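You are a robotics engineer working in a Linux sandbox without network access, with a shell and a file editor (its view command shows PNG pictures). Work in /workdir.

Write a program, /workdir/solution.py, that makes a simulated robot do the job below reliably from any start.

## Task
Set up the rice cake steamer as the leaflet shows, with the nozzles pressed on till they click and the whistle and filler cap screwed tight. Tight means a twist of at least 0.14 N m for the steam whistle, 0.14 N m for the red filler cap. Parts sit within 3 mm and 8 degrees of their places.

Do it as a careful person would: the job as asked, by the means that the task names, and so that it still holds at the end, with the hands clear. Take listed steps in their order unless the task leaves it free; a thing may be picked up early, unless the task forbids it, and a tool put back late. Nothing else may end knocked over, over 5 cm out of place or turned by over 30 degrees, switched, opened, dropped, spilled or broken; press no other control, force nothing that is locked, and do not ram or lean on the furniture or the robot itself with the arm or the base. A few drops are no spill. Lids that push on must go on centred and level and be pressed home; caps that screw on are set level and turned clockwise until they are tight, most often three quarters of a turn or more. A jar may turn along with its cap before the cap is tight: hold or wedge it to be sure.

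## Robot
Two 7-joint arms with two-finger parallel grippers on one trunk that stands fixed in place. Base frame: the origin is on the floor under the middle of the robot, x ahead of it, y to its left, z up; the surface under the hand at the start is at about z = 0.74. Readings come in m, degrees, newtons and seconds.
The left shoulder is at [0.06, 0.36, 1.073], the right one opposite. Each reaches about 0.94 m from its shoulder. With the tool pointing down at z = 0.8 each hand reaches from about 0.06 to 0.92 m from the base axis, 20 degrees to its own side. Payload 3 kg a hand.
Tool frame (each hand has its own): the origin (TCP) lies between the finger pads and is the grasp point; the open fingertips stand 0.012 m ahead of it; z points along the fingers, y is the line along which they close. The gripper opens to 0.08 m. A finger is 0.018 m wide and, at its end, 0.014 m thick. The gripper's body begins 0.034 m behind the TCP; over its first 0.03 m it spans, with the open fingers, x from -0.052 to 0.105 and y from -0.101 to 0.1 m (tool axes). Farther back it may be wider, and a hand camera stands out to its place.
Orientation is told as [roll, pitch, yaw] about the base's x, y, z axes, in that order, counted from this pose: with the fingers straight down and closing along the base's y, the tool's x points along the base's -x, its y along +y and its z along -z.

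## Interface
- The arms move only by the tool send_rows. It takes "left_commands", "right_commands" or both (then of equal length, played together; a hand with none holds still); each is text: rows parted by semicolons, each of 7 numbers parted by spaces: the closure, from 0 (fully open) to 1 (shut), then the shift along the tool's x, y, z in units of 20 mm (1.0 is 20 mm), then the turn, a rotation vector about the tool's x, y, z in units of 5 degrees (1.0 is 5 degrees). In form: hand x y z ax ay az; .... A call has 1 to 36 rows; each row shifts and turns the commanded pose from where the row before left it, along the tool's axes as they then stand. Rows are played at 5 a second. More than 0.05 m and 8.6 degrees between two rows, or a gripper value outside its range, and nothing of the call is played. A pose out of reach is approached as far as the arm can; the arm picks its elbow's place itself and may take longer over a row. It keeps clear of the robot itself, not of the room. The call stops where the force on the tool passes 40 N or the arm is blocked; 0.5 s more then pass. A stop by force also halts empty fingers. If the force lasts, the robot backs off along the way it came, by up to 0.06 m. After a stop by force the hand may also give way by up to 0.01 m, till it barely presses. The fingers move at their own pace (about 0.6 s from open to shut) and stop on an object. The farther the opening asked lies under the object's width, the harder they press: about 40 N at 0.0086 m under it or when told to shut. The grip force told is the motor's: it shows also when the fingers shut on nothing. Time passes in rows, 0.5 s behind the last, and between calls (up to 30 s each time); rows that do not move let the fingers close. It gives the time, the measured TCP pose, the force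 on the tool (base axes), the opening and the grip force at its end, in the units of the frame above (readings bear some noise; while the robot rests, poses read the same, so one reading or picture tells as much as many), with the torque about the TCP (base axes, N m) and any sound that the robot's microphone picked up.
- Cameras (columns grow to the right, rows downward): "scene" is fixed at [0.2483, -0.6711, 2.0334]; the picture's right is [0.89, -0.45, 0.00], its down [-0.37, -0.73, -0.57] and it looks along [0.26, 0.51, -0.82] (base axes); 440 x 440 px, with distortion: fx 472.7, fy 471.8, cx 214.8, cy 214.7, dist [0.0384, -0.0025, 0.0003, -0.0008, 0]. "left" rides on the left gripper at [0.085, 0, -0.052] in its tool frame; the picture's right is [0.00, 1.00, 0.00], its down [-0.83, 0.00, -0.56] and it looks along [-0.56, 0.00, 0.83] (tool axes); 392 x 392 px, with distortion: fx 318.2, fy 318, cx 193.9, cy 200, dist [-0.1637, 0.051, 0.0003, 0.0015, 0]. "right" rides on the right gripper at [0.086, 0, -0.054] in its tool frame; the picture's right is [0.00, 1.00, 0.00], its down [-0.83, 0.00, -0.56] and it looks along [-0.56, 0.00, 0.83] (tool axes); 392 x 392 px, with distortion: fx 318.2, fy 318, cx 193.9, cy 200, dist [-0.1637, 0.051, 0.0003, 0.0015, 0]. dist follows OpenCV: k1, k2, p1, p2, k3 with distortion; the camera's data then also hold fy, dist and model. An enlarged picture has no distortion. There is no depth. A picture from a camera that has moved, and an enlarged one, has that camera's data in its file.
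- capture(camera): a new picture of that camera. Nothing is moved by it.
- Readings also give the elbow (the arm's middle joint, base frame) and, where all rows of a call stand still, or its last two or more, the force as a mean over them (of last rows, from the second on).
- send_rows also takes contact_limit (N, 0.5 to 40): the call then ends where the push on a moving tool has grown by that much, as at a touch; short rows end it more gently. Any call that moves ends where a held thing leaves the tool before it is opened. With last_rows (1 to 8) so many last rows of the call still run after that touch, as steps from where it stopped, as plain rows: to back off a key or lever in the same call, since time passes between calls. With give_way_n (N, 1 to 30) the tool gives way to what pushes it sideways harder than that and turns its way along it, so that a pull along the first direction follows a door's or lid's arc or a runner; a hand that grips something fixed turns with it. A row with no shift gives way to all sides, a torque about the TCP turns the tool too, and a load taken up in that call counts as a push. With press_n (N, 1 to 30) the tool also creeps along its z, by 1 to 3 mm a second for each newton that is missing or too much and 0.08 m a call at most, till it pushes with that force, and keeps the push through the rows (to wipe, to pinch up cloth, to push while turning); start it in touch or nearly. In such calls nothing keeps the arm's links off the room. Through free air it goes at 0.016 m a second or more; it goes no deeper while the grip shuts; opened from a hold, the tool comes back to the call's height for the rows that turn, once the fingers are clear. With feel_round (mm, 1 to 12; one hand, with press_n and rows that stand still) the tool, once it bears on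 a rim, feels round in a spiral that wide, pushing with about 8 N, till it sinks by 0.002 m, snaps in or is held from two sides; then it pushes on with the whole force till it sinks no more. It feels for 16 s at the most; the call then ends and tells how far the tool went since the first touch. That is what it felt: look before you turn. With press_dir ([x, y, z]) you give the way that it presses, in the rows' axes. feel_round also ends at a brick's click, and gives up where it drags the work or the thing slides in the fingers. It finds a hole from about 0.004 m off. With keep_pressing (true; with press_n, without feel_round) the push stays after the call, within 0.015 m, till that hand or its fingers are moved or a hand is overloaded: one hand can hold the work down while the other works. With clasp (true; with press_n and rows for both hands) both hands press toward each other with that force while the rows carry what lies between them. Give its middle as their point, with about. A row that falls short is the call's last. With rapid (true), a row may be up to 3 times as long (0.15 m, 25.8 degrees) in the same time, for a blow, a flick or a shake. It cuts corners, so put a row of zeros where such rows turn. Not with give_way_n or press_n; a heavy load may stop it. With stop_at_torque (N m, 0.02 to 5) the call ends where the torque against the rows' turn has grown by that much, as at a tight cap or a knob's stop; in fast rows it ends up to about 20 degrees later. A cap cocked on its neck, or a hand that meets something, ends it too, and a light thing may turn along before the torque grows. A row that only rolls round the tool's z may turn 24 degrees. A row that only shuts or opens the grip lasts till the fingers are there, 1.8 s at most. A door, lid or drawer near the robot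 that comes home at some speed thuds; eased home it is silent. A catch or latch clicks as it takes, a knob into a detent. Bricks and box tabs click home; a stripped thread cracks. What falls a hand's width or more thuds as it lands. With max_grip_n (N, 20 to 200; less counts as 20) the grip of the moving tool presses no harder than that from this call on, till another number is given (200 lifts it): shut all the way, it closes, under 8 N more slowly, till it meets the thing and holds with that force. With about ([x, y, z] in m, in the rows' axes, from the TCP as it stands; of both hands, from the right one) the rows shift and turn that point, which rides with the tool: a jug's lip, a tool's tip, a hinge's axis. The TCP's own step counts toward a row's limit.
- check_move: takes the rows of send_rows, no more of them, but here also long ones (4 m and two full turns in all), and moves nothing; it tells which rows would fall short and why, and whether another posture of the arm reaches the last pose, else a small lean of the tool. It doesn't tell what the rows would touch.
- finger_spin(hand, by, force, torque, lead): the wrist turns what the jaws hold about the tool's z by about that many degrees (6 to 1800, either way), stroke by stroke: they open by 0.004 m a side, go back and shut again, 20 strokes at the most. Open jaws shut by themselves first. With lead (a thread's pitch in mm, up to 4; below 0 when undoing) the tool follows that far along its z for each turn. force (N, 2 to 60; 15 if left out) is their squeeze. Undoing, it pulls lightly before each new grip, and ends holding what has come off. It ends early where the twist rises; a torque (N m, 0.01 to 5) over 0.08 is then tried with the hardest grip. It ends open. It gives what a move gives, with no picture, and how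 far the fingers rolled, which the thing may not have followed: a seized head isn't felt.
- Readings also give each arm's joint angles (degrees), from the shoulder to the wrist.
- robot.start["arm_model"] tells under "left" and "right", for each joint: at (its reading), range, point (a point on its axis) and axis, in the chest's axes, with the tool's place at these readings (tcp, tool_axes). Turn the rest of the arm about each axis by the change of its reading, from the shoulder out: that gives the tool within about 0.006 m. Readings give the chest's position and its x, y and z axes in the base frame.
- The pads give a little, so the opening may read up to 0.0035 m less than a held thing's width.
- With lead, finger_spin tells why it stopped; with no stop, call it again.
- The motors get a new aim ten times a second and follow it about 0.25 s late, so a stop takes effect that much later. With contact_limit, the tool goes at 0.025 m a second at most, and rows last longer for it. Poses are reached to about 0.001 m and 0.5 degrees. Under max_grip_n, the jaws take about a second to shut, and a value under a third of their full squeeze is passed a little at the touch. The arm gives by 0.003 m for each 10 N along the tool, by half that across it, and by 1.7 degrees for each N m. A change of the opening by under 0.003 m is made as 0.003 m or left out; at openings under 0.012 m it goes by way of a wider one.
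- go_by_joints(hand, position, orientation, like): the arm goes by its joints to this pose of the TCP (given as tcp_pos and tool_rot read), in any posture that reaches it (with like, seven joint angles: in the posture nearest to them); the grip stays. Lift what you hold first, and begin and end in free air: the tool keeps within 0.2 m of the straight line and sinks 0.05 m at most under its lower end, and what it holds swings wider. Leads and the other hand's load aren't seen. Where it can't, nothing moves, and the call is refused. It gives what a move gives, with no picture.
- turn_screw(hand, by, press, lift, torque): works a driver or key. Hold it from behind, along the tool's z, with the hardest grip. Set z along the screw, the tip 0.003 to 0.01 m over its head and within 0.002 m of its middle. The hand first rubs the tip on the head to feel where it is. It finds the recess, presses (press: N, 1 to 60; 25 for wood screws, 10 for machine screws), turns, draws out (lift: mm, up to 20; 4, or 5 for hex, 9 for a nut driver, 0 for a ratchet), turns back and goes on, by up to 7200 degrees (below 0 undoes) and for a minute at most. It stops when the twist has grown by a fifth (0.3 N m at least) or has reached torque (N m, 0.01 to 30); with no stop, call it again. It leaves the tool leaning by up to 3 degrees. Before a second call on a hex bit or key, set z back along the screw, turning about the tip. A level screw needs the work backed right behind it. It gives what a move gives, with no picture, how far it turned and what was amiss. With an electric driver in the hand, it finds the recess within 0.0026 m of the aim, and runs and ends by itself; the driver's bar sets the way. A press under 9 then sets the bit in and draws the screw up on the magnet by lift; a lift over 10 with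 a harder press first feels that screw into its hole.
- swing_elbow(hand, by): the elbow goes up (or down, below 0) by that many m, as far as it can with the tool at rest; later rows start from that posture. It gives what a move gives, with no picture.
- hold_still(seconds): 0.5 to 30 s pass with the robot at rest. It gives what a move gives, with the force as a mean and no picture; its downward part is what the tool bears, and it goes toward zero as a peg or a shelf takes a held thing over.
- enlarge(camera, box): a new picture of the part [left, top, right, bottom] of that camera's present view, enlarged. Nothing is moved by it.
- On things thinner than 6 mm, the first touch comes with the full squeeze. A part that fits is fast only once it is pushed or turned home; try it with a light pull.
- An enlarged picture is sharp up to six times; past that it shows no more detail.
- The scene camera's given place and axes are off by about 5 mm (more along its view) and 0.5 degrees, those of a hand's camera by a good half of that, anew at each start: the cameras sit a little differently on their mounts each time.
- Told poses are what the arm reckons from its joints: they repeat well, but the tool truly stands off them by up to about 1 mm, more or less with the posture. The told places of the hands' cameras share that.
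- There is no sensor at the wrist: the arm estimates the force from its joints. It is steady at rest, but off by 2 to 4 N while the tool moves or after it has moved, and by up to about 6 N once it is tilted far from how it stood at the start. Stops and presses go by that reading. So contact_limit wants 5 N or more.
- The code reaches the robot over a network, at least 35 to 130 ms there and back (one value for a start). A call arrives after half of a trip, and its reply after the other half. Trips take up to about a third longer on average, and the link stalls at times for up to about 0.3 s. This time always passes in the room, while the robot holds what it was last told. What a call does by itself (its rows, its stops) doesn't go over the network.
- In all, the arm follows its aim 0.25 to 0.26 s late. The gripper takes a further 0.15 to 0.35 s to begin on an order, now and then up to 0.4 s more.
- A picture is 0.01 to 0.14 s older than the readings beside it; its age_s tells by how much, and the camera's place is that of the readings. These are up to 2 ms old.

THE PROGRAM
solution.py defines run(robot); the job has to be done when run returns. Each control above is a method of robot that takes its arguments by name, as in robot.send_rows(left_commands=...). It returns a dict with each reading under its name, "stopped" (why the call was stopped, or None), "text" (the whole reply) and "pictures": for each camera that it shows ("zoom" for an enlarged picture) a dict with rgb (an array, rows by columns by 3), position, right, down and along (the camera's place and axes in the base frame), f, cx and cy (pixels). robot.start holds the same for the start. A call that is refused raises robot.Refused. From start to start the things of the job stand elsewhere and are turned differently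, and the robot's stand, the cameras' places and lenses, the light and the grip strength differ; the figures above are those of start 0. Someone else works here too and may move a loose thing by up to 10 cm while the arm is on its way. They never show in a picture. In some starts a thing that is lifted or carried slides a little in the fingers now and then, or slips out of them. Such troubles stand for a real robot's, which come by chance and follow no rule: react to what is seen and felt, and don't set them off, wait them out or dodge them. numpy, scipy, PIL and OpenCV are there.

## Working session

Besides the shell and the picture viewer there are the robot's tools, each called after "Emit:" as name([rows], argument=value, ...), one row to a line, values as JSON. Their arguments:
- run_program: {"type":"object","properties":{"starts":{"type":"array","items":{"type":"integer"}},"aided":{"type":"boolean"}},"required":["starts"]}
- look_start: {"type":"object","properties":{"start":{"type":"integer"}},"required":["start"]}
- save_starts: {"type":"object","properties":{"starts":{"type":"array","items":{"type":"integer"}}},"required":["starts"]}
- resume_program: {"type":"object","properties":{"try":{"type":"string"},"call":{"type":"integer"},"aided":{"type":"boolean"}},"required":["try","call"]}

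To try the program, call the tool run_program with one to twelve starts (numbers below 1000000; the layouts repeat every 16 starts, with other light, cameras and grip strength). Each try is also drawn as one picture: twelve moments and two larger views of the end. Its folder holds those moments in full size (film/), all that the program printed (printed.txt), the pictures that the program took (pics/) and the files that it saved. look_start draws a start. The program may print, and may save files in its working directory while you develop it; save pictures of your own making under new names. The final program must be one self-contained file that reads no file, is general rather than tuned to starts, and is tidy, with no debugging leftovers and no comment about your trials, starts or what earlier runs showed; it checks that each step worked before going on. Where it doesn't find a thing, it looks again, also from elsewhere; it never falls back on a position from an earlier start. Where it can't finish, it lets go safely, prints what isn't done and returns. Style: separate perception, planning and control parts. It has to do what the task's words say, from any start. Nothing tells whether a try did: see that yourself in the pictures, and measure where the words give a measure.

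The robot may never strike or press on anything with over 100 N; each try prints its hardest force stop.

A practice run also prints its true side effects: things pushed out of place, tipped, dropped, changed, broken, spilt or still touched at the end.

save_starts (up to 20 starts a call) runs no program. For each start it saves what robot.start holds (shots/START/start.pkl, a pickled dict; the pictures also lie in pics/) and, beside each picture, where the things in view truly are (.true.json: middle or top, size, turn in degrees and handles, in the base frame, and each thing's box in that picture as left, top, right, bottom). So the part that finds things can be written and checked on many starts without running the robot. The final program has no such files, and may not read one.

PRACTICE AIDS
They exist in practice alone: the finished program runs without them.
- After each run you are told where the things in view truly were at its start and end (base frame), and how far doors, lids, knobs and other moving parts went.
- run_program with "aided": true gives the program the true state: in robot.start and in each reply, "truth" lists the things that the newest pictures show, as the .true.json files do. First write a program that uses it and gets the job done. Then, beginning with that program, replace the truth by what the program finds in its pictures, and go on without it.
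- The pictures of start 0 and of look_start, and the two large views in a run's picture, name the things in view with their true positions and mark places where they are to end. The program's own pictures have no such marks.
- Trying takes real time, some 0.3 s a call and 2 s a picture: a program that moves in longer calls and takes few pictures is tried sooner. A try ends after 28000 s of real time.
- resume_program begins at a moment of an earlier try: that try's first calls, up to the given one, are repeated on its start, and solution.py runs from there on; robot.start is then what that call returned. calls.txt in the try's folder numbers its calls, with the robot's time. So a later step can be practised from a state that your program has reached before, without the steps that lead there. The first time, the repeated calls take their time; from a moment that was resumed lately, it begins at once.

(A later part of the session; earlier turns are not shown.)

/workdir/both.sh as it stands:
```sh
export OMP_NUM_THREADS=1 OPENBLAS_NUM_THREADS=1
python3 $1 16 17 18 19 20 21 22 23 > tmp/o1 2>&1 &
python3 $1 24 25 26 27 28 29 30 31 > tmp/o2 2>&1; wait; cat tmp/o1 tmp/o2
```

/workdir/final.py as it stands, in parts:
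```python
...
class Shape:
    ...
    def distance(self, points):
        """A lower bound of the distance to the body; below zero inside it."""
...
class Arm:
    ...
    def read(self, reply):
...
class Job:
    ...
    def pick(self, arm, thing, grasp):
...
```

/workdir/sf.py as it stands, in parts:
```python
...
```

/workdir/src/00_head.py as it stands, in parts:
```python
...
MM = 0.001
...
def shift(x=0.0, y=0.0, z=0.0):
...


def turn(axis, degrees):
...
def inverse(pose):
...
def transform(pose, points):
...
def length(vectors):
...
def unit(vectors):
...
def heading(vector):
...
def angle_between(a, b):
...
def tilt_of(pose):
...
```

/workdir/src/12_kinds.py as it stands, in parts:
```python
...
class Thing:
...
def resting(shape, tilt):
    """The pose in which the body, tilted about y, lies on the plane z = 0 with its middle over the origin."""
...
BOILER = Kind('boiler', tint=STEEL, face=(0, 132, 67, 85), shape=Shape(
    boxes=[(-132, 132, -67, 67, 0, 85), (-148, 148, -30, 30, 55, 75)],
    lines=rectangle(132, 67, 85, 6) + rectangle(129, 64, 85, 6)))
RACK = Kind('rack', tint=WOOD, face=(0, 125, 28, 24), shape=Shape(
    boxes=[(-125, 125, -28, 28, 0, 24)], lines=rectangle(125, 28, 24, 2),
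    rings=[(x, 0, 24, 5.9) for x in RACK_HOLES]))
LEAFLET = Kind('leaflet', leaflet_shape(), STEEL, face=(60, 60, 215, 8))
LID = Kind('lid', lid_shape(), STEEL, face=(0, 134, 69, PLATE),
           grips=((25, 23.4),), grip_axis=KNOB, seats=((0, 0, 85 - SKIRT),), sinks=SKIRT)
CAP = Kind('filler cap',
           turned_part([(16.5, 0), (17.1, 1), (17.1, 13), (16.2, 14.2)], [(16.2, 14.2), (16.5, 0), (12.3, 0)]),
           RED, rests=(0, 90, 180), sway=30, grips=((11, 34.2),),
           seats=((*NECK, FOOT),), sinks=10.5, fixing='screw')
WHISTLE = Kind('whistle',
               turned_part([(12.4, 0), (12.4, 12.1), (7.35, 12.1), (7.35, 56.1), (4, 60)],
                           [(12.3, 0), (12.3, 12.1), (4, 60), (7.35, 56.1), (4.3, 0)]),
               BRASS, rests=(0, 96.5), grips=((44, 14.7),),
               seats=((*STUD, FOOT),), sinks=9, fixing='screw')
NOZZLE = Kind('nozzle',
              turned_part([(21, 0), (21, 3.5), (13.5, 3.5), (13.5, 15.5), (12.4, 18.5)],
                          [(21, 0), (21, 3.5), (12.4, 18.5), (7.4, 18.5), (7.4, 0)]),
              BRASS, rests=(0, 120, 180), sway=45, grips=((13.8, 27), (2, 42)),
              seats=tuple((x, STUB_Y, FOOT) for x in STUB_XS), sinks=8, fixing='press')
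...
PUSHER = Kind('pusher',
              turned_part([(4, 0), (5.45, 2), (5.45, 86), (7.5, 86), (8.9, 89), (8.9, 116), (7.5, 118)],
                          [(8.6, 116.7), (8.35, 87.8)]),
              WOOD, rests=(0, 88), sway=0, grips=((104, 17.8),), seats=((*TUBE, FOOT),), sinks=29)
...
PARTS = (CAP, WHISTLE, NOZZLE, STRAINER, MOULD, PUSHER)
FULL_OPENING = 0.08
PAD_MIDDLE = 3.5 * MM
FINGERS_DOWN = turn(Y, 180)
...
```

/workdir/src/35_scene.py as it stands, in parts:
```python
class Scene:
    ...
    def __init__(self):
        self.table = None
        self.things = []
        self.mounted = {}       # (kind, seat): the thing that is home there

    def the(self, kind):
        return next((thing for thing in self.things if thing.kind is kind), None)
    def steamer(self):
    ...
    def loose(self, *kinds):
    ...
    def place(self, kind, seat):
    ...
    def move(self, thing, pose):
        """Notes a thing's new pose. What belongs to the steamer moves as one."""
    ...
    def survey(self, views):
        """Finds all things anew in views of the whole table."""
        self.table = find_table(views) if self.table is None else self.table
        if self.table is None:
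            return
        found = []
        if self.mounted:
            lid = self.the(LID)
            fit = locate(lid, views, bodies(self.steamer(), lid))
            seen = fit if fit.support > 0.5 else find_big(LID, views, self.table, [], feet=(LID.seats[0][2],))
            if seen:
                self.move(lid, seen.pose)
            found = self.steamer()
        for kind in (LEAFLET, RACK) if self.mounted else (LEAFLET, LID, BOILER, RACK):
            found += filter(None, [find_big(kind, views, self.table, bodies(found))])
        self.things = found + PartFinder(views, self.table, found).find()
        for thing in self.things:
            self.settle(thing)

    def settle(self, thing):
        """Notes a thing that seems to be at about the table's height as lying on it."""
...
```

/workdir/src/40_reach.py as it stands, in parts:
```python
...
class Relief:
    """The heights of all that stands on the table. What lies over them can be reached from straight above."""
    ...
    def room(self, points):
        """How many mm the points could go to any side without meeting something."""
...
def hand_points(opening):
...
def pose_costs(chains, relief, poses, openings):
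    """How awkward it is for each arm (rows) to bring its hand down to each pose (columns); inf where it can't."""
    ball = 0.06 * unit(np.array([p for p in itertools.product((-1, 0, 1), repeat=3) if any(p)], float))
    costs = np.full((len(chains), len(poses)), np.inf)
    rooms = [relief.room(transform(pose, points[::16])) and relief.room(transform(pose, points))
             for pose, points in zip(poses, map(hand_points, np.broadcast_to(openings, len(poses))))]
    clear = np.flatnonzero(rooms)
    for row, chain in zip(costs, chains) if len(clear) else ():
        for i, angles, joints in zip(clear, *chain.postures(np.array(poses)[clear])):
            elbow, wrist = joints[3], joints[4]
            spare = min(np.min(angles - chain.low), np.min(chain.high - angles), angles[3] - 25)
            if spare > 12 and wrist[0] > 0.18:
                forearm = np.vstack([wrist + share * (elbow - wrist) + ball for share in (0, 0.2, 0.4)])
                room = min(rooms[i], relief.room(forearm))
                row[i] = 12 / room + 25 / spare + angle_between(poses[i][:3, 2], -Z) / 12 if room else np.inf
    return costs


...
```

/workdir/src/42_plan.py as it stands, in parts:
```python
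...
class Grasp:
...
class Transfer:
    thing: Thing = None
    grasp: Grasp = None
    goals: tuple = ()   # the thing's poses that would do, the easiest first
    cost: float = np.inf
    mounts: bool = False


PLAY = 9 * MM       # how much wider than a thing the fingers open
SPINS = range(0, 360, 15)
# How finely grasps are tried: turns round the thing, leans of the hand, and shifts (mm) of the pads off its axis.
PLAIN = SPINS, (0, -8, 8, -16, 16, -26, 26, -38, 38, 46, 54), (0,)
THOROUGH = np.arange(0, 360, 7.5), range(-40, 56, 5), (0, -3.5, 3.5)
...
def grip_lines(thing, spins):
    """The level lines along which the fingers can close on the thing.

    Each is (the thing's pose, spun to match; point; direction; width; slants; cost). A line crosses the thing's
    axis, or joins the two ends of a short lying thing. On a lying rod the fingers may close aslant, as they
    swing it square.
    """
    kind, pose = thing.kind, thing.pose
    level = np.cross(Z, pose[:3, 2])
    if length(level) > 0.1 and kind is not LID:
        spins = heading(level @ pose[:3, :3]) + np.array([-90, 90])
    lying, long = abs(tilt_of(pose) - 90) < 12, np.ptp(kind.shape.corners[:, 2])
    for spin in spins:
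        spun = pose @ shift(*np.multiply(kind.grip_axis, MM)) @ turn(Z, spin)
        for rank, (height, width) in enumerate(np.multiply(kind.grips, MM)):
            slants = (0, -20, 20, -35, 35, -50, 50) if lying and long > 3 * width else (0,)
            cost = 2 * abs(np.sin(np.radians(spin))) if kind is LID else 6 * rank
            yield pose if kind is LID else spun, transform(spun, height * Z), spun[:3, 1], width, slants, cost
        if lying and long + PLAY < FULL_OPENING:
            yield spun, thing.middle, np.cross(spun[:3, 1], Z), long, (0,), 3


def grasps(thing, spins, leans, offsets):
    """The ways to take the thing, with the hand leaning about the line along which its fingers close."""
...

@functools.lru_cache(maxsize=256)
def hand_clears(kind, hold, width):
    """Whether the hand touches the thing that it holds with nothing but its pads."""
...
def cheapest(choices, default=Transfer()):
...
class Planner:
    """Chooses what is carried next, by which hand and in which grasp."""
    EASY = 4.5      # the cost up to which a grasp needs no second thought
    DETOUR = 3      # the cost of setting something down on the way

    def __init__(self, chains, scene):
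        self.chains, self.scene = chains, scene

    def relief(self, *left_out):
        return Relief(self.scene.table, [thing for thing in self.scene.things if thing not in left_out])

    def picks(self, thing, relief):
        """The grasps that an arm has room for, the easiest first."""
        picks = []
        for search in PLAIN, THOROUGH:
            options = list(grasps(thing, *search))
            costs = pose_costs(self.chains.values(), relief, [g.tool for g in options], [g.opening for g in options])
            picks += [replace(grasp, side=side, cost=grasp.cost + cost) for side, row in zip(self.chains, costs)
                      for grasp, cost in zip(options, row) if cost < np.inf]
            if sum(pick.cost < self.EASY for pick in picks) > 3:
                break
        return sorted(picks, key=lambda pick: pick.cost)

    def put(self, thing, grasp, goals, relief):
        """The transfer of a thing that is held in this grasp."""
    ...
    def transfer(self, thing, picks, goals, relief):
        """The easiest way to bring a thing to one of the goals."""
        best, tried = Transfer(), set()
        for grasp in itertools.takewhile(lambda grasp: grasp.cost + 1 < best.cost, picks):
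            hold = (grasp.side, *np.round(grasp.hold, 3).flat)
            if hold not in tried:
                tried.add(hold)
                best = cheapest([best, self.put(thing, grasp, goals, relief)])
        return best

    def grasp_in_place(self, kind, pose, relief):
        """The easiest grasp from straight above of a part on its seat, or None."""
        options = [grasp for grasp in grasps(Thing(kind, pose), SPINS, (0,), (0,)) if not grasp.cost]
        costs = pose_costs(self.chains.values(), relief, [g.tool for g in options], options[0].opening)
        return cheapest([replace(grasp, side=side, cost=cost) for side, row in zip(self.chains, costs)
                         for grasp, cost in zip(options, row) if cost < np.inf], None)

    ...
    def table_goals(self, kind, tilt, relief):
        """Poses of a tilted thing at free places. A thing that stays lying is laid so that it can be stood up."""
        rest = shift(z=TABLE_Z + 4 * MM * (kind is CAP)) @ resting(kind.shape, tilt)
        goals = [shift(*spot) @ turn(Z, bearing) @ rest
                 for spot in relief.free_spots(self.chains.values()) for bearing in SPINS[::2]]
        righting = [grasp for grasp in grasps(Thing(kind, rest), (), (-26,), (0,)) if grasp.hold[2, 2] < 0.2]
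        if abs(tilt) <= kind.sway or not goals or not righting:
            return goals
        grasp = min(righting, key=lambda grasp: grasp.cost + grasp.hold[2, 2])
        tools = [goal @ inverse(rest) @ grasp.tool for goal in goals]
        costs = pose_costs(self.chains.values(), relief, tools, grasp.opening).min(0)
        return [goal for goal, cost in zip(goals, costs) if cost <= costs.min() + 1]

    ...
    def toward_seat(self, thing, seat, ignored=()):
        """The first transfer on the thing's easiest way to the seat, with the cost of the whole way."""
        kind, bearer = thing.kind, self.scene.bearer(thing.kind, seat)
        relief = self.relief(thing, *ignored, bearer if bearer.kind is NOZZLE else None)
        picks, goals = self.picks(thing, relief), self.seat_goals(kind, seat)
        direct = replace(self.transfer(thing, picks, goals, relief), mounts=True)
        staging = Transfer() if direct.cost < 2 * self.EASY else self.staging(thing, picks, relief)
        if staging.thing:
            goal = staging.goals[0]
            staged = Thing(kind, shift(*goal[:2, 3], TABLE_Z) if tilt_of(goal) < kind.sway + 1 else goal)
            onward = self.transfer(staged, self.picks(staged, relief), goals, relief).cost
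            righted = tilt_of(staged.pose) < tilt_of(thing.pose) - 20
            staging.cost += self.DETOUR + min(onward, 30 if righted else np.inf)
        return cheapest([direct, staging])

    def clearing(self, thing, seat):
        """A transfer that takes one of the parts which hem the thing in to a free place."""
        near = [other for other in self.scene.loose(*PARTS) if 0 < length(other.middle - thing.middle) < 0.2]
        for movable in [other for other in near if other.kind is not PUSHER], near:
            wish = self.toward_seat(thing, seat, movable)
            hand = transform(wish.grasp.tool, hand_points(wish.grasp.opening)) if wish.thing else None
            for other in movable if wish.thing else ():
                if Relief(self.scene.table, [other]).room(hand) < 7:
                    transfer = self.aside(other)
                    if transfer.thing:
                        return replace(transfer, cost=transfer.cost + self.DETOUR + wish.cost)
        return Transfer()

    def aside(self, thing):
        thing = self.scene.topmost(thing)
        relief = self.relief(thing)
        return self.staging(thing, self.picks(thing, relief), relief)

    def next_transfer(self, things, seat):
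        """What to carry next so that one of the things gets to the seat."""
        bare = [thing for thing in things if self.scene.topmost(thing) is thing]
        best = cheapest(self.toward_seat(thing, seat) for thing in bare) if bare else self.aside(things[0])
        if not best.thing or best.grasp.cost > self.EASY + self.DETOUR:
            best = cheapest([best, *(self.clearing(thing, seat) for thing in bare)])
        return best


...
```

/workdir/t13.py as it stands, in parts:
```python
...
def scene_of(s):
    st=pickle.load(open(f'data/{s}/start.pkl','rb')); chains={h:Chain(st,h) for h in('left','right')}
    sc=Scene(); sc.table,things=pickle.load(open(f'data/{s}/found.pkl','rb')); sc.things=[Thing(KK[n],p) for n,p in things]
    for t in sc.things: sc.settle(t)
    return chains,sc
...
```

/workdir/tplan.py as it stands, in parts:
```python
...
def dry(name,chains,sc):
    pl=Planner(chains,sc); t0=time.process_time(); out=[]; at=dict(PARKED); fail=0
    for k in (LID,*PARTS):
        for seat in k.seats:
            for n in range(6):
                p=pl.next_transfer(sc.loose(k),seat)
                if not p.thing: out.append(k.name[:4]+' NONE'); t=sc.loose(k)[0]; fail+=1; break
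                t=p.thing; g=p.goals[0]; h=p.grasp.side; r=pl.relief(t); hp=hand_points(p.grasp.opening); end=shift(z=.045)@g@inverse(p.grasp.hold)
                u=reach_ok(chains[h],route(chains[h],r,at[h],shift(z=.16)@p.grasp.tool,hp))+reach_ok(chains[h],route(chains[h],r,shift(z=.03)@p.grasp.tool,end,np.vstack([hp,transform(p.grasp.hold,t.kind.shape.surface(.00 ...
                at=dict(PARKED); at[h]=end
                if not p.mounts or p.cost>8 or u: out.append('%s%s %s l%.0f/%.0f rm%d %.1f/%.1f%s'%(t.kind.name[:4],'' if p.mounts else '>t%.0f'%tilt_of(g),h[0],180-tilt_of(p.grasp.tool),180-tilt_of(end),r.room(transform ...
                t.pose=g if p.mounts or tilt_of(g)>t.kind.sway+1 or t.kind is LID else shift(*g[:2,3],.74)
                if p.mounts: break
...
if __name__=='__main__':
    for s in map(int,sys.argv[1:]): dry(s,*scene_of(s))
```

```bash
cd /workdir && python3 - <<'EOF'
p='src/42_plan.py'; s=open(p).read()
s=s.replace("""            yield spun, thing.middle, np.cross(spun[:3, 1], Z), long, (0,), 3
""","""            along = np.cross(spun[:3, 1], Z)
            ends = (transform(pose, kind.shape.corners) - thing.middle) @ along
            yield spun, thing.middle + along * (ends.min() + ends.max()) / 2, along, round(np.ptp(ends), 4), (0,), 3
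""")
a,b=s.index('    def clearing'),s.index('    def aside')
s=s[:a]+'''    def clearing(self, thing, seat):
        """A transfer that takes one of the parts which hem the thing in to a free place. The pusher goes last."""
        near = [other for other in self.scene.loose(*PARTS) if 0 < length(other.middle - thing.middle) < 0.2]
        for movable in [other for other in near if other.kind is not PUSHER], near:
            while movable and (wish := self.toward_seat(thing, seat, movable)).thing:
                hand = transform(wish.grasp.tool, hand_points(wish.grasp.opening))
                in_way = [other for other in movable if Relief(self.scene.table, [other]).room(hand) < 7]
                transfer = cheapest(map(self.aside, in_way))
                if transfer.thing or not in_way:
                    return replace(transfer, cost=transfer.cost + self.DETOUR + wish.cost)
                movable = [other for other in movable if other not in in_way]
        return Transfer()

'''+s[b:]
open(p,'w').write(s)
p='src/40_reach.py'; s=open(p).read()
s=s.replace("""            if spare > 12 and wrist[0] > 0.18:
""","""            lean = angle_between(poses[i][:3, 2], -Z)
            if spare > 12 and wrist[0] > 0.18 and lean < 76:
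""").replace("angle_between(poses[i][:3, 2], -Z) / 12 if room","lean / 12 if room")
open(p,'w').write(s)
EOF
bash both.sh tplan.py
```

```text
16 11s whis r l26/70 rm12 3.8/11.1
17 30s whis>t10 r l16/70 rm7 7.4/22.6 | stra>t0 r l0/0 rm12 1.6/9.0 | stra>t0 r l20/20 rm12 4.2/13.2 | moul l l38/38 rm12 5.5/10.0
18 16s whis r l26/70 rm12 4.0/11.5 | stra l l25/25 rm4 6.9/10.4
19 16s whis l l30/66 rm12 10.9/17.8
20 21s whis l l40/56 rm7 5.6/11.7
21 19s whis>t96 l l0/0 rm7 5.3/23.5 | whis r l26/70 rm12 4.2/11.8 | stra r l25/25 rm7 4.8/8.7
22 11s whis r l26/70 rm4 5.8/13.3
23 51s moul>t0 r l0/0 rm12 1.7/19.3 | whis r l40/56 rm12 7.0/13.2 | nozz r l20/20 rm7 9.9/13.1 | stra r l5/5 rm2 8.3/10.1
24 40s fill r l26/26 rm12 4.1/8.7 | whis r l40/56 rm7 12.5/18.8 | nozz r l16/16 rm7 9.5/12.3
25 17s whis>t96 r l0/0 rm12 3.8/21.3 | whis r l26/70 rm12 3.7/11.0
26 20s moul>t0 r l0/0 rm12 1.6/30.6 | whis>t96 r l25/25 rm12 4.4/25.0 | whis l l26/70 rm12 4.6/11.9
27 25s stra>t0 r l0/0 rm12 1.6/3.2 | fill r l26/26 rm12 3.7/8.6 | whis>t96 l l0/0 rm12 5.6/23.6 | whis l l26/70 rm12 4.3/11.6
28 34s moul>t0 r l0/0 rm12 1.6/18.5 | fill NONE | whis>t96 l l5/5 rm12 5.3/23.6 | whis r l26/70 rm12 4.1/11.5 | stra r l30/30 rm7 6.6/10.6 | moul>t0 r l0/0 rm12 1.5/24.4 | stra r l50/40 rm2 13.3/18.4
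29 18s whis r l26/70 rm12 4.1/11.4 | stra r l30/30 rm12 4.9/8.8
30 16s fill r l35/35 rm12 5.4/10.6 | whis NONE
31 21s moul>t0 r l0/0 rm12 1.7/15.5 | fill r l30/30 rm12 4.7/9.4 | whis>t96 r l10/10 rm7 6.2/25.6 | whis r l26/70 rm7 4.6/11.9
```

```bash
cd /workdir && cat > t15.py <<'EOF'
from t13 import *
def desc(g,r): return '%s yaw%.0f lean%.0f op%.0f rm%d c%.1f'%(g.side[:1],heading(g.tool[:3,1]),np.degrees(np.arcsin(g.tool[2,0])),g.opening*1e3,r.room(transform(g.tool,hand_points(g.opening))),g.cost)
if __name__=='__main__':
  for s,k in ((30,WHISTLE),(28,CAP)):
    chains,sc=scene_of(s); sc.the(LID).pose=sc.place(LID,LID.seats[0]); sc.mounted[LID,LID.seats[0]]=sc.the(LID); pl=Planner(chains,sc); t=sc.the(k)
    near=[o for o in sc.loose(*PARTS) if 0<length(o.middle-t.middle)<.2]; print(s,[(o.kind.name,np.int32((o.middle-t.middle)[:2]*1e3)) for o in near])
    for nm,ig in (('parts',sc.loose(*PARTS)),('parts+leaf',sc.loose(*PARTS,LEAFLET)),('parts+lid',sc.loose(*PARTS)+[sc.the(LID)])):
        r=pl.relief(t,*ig); P=pl.picks(t,r); print('  ',nm,len(P))
        for g in P[:7 if nm=='parts' else 2]: print('      ',desc(g,r),[Relief(sc.table,[o]).room(transform(g.tool,hand_points(g.opening))) for o in near])
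    r=pl.relief(*sc.loose(*PARTS)); print('   clear but maybe unreachable',[desc(g,r) for g in grasps(t,*THOROUGH) if r.room(transform(g.tool,hand_points(g.opening)))][:6] if k is WHISTLE else '')
EOF
python3 t15.py
```

```text
30 [('mould', array([  10, -175], dtype=int32)), ('mould', array([   9, -107], dtype=int32))]
   parts 0
   parts+leaf 0
   parts+lid 0
   clear but maybe unreachable [' yaw116 lean20 op80 rm2 c6.7', ' yaw131 lean40 op52 rm1 c3.9', ' yaw76 lean25 op70 rm2 c3.0', ' yaw76 lean25 op70 rm4 c4.2', ' yaw76 lean30 op70 rm12 c3.0', ' yaw76 lean30 op70 rm12 c4.2']
28 [('mould', array([-97, -85], dtype=int32)), ('strainer', array([-119,   -3], dtype=int32)), ('strainer', array([-19,  33], dtype=int32)), ('strainer', array([-189,    6], dtype=int32))]
   parts 7
       r yaw-38 lean45 op43 rm12 c6.5 [0, 12, 0, 12]
       r yaw-38 lean50 op43 rm12 c7.0 [0, 12, 0, 12]
       r yaw-38 lean40 op43 rm12 c7.5 [4, 12, 0, 12]
       r yaw-38 lean45 op43 rm12 c7.5 [0, 12, 0, 12]
       r yaw-38 lean45 op43 rm12 c7.9 [0, 12, 0, 12]
       r yaw-38 lean50 op43 rm12 c8.0 [0, 12, 0, 12]
       r yaw-38 lean50 op43 rm12 c8.3 [0, 12, 0, 12]
   parts+leaf 167
       r yaw-90 lean26 op43 rm12 c4.6 [12, 12, 0, 12]
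       r yaw90 lean-26 op43 rm12 c4.6 [12, 0, 0, 12]
   parts+lid 7
       r yaw-38 lean45 op43 rm12 c6.5 [0, 12, 0, 12]
       r yaw-38 lean50 op43 rm12 c7.0 [0, 12, 0, 12]
   clear but maybe unreachable 
```

```bash
cd /workdir && python3 - <<'EOF'
p='src/42_plan.py'; s=open(p).read()
a,b=s.index('# How finely grasps'),s.index('@functools.lru_cache(maxsize=256)')
s=s[:a]+'''# Ever more thorough searches for a grasp. Each tries turns round the thing, leans of the hand, shifts (mm) of
# the pads off the thing's axis, and slopes of the line along which the fingers close.
SEARCHES = ((SPINS, (0, -8, 8, -16, 16, -26, 26, -38, 38, 46, 54), (0,), (0,)),
            (np.arange(0, 360, 7.5), range(-40, 56, 5), (0, -3.5, 3.5), (0,)),
            (np.arange(0, 360, 7.5), range(-30, 51, 8), (0, -3.5, 3.5), (-8, 8)))


def tool_at(point, closing, lean, offset, width, floor):
    """The tool with its pads round the point, or as near as the floor lets the fingertips."""
    up = unit(Z - closing * closing[2])
    tool = shift(*point)
    tool[:3, :3] = np.c_[np.cross(closing, up), closing, up]
    tool = tool @ FINGERS_DOWN @ shift(offset * MM) @ turn(Y, lean) @ shift(z=-PAD_MIDDLE)
    lowest = tool[2, 3] - np.abs(tool[2, :3]) @ (9 * MM, (width + PLAY) / 2 + 14 * MM, 12.3 * MM)
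    return shift(z=max(floor + 2.5 * MM - lowest, 0)) @ tool


def grip_lines(thing, spins):
    """The level lines along which the fingers can close on the thing: across its axis, or from end to end.

    Each is (the thing's pose, spun to match; point; direction; width; cost).
    """
    kind, pose = thing.kind, thing.pose
    level = np.cross(Z, pose[:3, 2])
    if length(level) > 0.1 and kind is not LID:
        spins = heading(level @ pose[:3, :3]) + np.array([-90, 90])
    for spin in spins:
        spun = pose @ shift(*np.multiply(kind.grip_axis, MM)) @ turn(Z, spin)
        for rank, (height, width) in enumerate(np.multiply(kind.grips, MM)):
            cost = 2 * abs(np.sin(np.radians(spin))) if kind is LID else 6 * rank
            yield pose if kind is LID else spun, transform(spun, height * Z), spun[:3, 1], width, cost
        along = np.cross(spun[:3, 1], Z)
        ends = (transform(pose, kind.shape.corners) - thing.middle) @ along
        if abs(tilt_of(pose) - 90) < 12 and np.ptp(ends) + PLAY < FULL_OPENING:
            yield spun, thing.middle + along * (ends.min() + ends.max()) / 2, along, round(np.ptp(ends), 4), 3


def grasps(thing, spins=SPINS, leans=(0,), offsets=(0,), slopes=(0,)):
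    """The ways to take the thing, with the hand leaning about the line along which its fingers close.

    On a lying rod they may close aslant, as they swing it square.
    """
    shape = thing.kind.shape
    surface = transform(thing.pose, shape.surface(3 * MM))
    floor = transform(thing.pose, shape.corners)[:, 2].min()
    for line, lean, offset in itertools.product(grip_lines(thing, spins), leans, offsets):
        pose, point, closing, width, cost = line
        tool, opening = tool_at(point, closing, lean, offset, width, floor), width + PLAY
        hold = inverse(tool) @ pose
        if not hand_clears(thing.kind, tuple(np.round(hold, 4).flat), width):
            continue
        rod = tilt_of(pose) > 75 and shape.radius > 1.6 * width
        for slant, slope in itertools.product((0, -20, 20, -35, 35, -50, 50) if rod else (0,), slopes):
            if slant or slope:
                skewed = unit(transform(turn(Z, slant), closing) + np.radians(slope) * Z)
                tool = tool_at(point, skewed, lean, offset, width, floor)
                near = transform(inverse(tool), surface)
                reach = np.abs(near[np.abs(near @ np.cross(tool[2, :3], Y)) < 16 * MM, 1]).max()
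                opening = np.ceil((2 * reach + PLAY) / 0.002) * 0.002
            if opening <= FULL_OPENING:
                yield Grasp(tool, hold, width, opening, cost + abs(slant) / 9 + abs(offset) / 3 + abs(slope) / 2)


'''+s[b:]
s=s.replace("""        for search in PLAIN, THOROUGH:
""","""        for search in SEARCHES:
""").replace("""            if sum(pick.cost < self.EASY for pick in picks) > 3:
""","""            if sum(pick.cost < self.EASY or search is not SEARCHES[0] for pick in picks) > 3:
""")
s=s.replace("grasps(Thing(kind, pose), SPINS, (0,), (0,))","grasps(Thing(kind, pose))").replace("grasps(Thing(kind, rest), (), (-26,), (0,))","grasps(Thing(kind, rest), leans=(-26,))")
s=s.replace("""    mounts: bool = False
""","""    ending: str = 'set down'    # or 'mount', or 'slide' for a thing that is not lifted
""").replace("mounts=True","ending='mount'")
s=s.replace('''    def next_transfer(self''','''    def sliding(self, thing):
        """A transfer that slides the steamer, by the lid's knob, a little away from a thing that it hems in."""
        scene = self.scene
        lid, boiler, relief = scene.the(LID), scene.the(BOILER), self.relief(thing, *scene.steamer())
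        if not scene.mounted or not self.picks(thing, self.relief(*scene.steamer(), *scene.loose(*PARTS))):
            return Transfer()
        walls = transform(boiler.pose, BOILER.shape.surface(6 * MM))
        away = heading(walls[length(walls - thing.middle).argmin()] - thing.middle)
        moves = [shift(*transform(turn(Z, away + aside), self.SLIDE * X)) for aside in (0, -25, 25, -50, 50)]
        goals = [move @ lid.pose for move in moves if relief.room(transform(move, walls) + 3 * MM * Z) > 1
                 and length(transform(move, boiler.middle) - scene.first_seen[BOILER]) < 1.4 * self.SLIDE]
        return replace(self.transfer(lid, self.picks(lid, self.relief(lid)), goals[:1], relief), ending='slide')

    def next_transfer(self''').replace("""        return best


def post""","""        return best if best.thing else self.sliding(things[0])


def post""").replace("""    DETOUR = 3      # the cost of setting something down on the way
""","""    DETOUR = 3      # the cost of setting something down on the way
    SLIDE = 0.03    # how far the steamer is slid to make room
""")
open(p,'w').write(s)
p='src/35_scene.py'; s=open(p).read()
s=s.replace("""home there
""","""home there
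        self.first_seen = {}    # kind: where its middle was
""",1).replace("""            self.settle(thing)
""","""            self.settle(thing)
            self.first_seen.setdefault(thing.kind, thing.middle)
""")
open(p,'w').write(s)
p='t13.py'; s=open(p).read(); open(p,'w').write(s.replace("sc.settle(t)","sc.settle(t); sc.first_seen[t.kind]=t.middle"))
p='tplan.py'; s=open(p).read()
s=s.replace("t=p.thing; g=","p.mounts=p.ending=='mount'\n                if p.ending=='slide': out.append('SLIDE'); sc.move(p.thing,p.goals[0]); continue\n                t=p.thing; g=")
s=s.replace("""    for s in map(int,sys.argv[1:]): dry(s,*scene_of(s))""","""    import os
    for s in map(int,sys.argv[1:]):
        chains,sc=scene_of(s); seed=int(os.environ.get('SEED',0))
        if seed: scatter(chains,sc,seed*100+s)
        dry(s,chains,sc)""").replace("if __name__","""def scatter(chains,sc,seed):
    rng=np.random.default_rng(seed); parts=[t for t in sc.loose(*PARTS) if t.kind is not PUSHER]; put=[t for t in sc.things if t not in parts]
    for t in parts:
        while True:
            x,y=rng.uniform(.38,.92),rng.uniform(.1,.72) if t.kind is NOZZLE else rng.uniform(-.42,.2)
            if min(length(np.array([x,y])-c.shoulder[:2]) for c in chains.values())>.86: continue
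            t.pose=shift(x,y,.74)@turn(Z,rng.uniform(0,360))@resting(t.kind.shape,96.5 if t.kind is WHISTLE else 0); P=transform(t.pose,t.kind.shape.corners); P=np.vstack([np.c_[P[:,:2],np.full(len(P),z)] for z in(.743,.75,.8)])
            if all(o.kind.shape.distance(transform(inverse(o.pose),P)).min()>(.003 if o.kind is RACK else .02) for o in put): break
        put.append(t)
if __name__""").replace("if not p.mounts or p.cost>8 or u:","if not p.mounts or p.grasp.cost>6 or u:")
open(p,'w').write(s)
EOF
export OMP_NUM_THREADS=1 OPENBLAS_NUM_THREADS=1; python3 tplan.py 28 & python3 tplan.py 30; wait; SEED=1 bash both.sh tplan.py | cut -c1-260
```

```text
30 21s SLIDE | whis>t96 l l8/8 rm7 7.0/25.9
28 34s moul>t0 r l0/0 rm12 1.6/18.5 | stra>t0 r l31/30 rm2 15.1/34.5 | fill r l45/45 rm12 6.5/12.4 | whis>t96 l l5/5 rm12 5.3/23.6 | moul>t0 r l0/0 rm12 1.5/24.4 | stra r l50/40 rm2 13.3/18.4
16 20s whis r l25/72 rm7 8.4/15.8
17 24s whis>t96 l l0/0 rm7 4.4/22.2 | stra>t0 r l0/0 rm12 1.5/8.8 | moul>t0 r l0/0 rm12 1.5/8.7 | moul>t0 r l0/0 rm12 2.1/9.3
18 48s whis r l50/46 rm7 7.7/13.2 | nozz l l10/10 rm12 9.1/11.4 | moul r l0/0 rm12 1.5/3.9 UNREACH1/15
19 13s whis>t96 r l0/0 rm7 2.2/19.8
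20 21s whis>t96 l l25/25 rm12 8.1/27.6 | stra r l16/16 rm4 6.1/8.8
21 43s nozz l l20/20 rm12 9.7/12.8
22 19s whis r l50/46 rm12 9.7/15.1
23 17s 
24 16s whis>t96 r l35/35 rm12 6.0/26.8 | moul l l0/0 rm12 2.6/4.0 UNREACH1/18
25 31s nozz l l16/16 rm12 9.8/13.3
26 31s nozz l l10/10 rm12 9.3/11.6
27 21s 
28 22s whis>t10 r l16/70 rm12 3.0/18.4 | nozz l l25/25 rm12 10.0/13.5
29 12s 
30 15s moul>t0 r l0/0 rm12 1.5/16.9
31 40s nozz r l20/20 rm7 10.1/13.2
```

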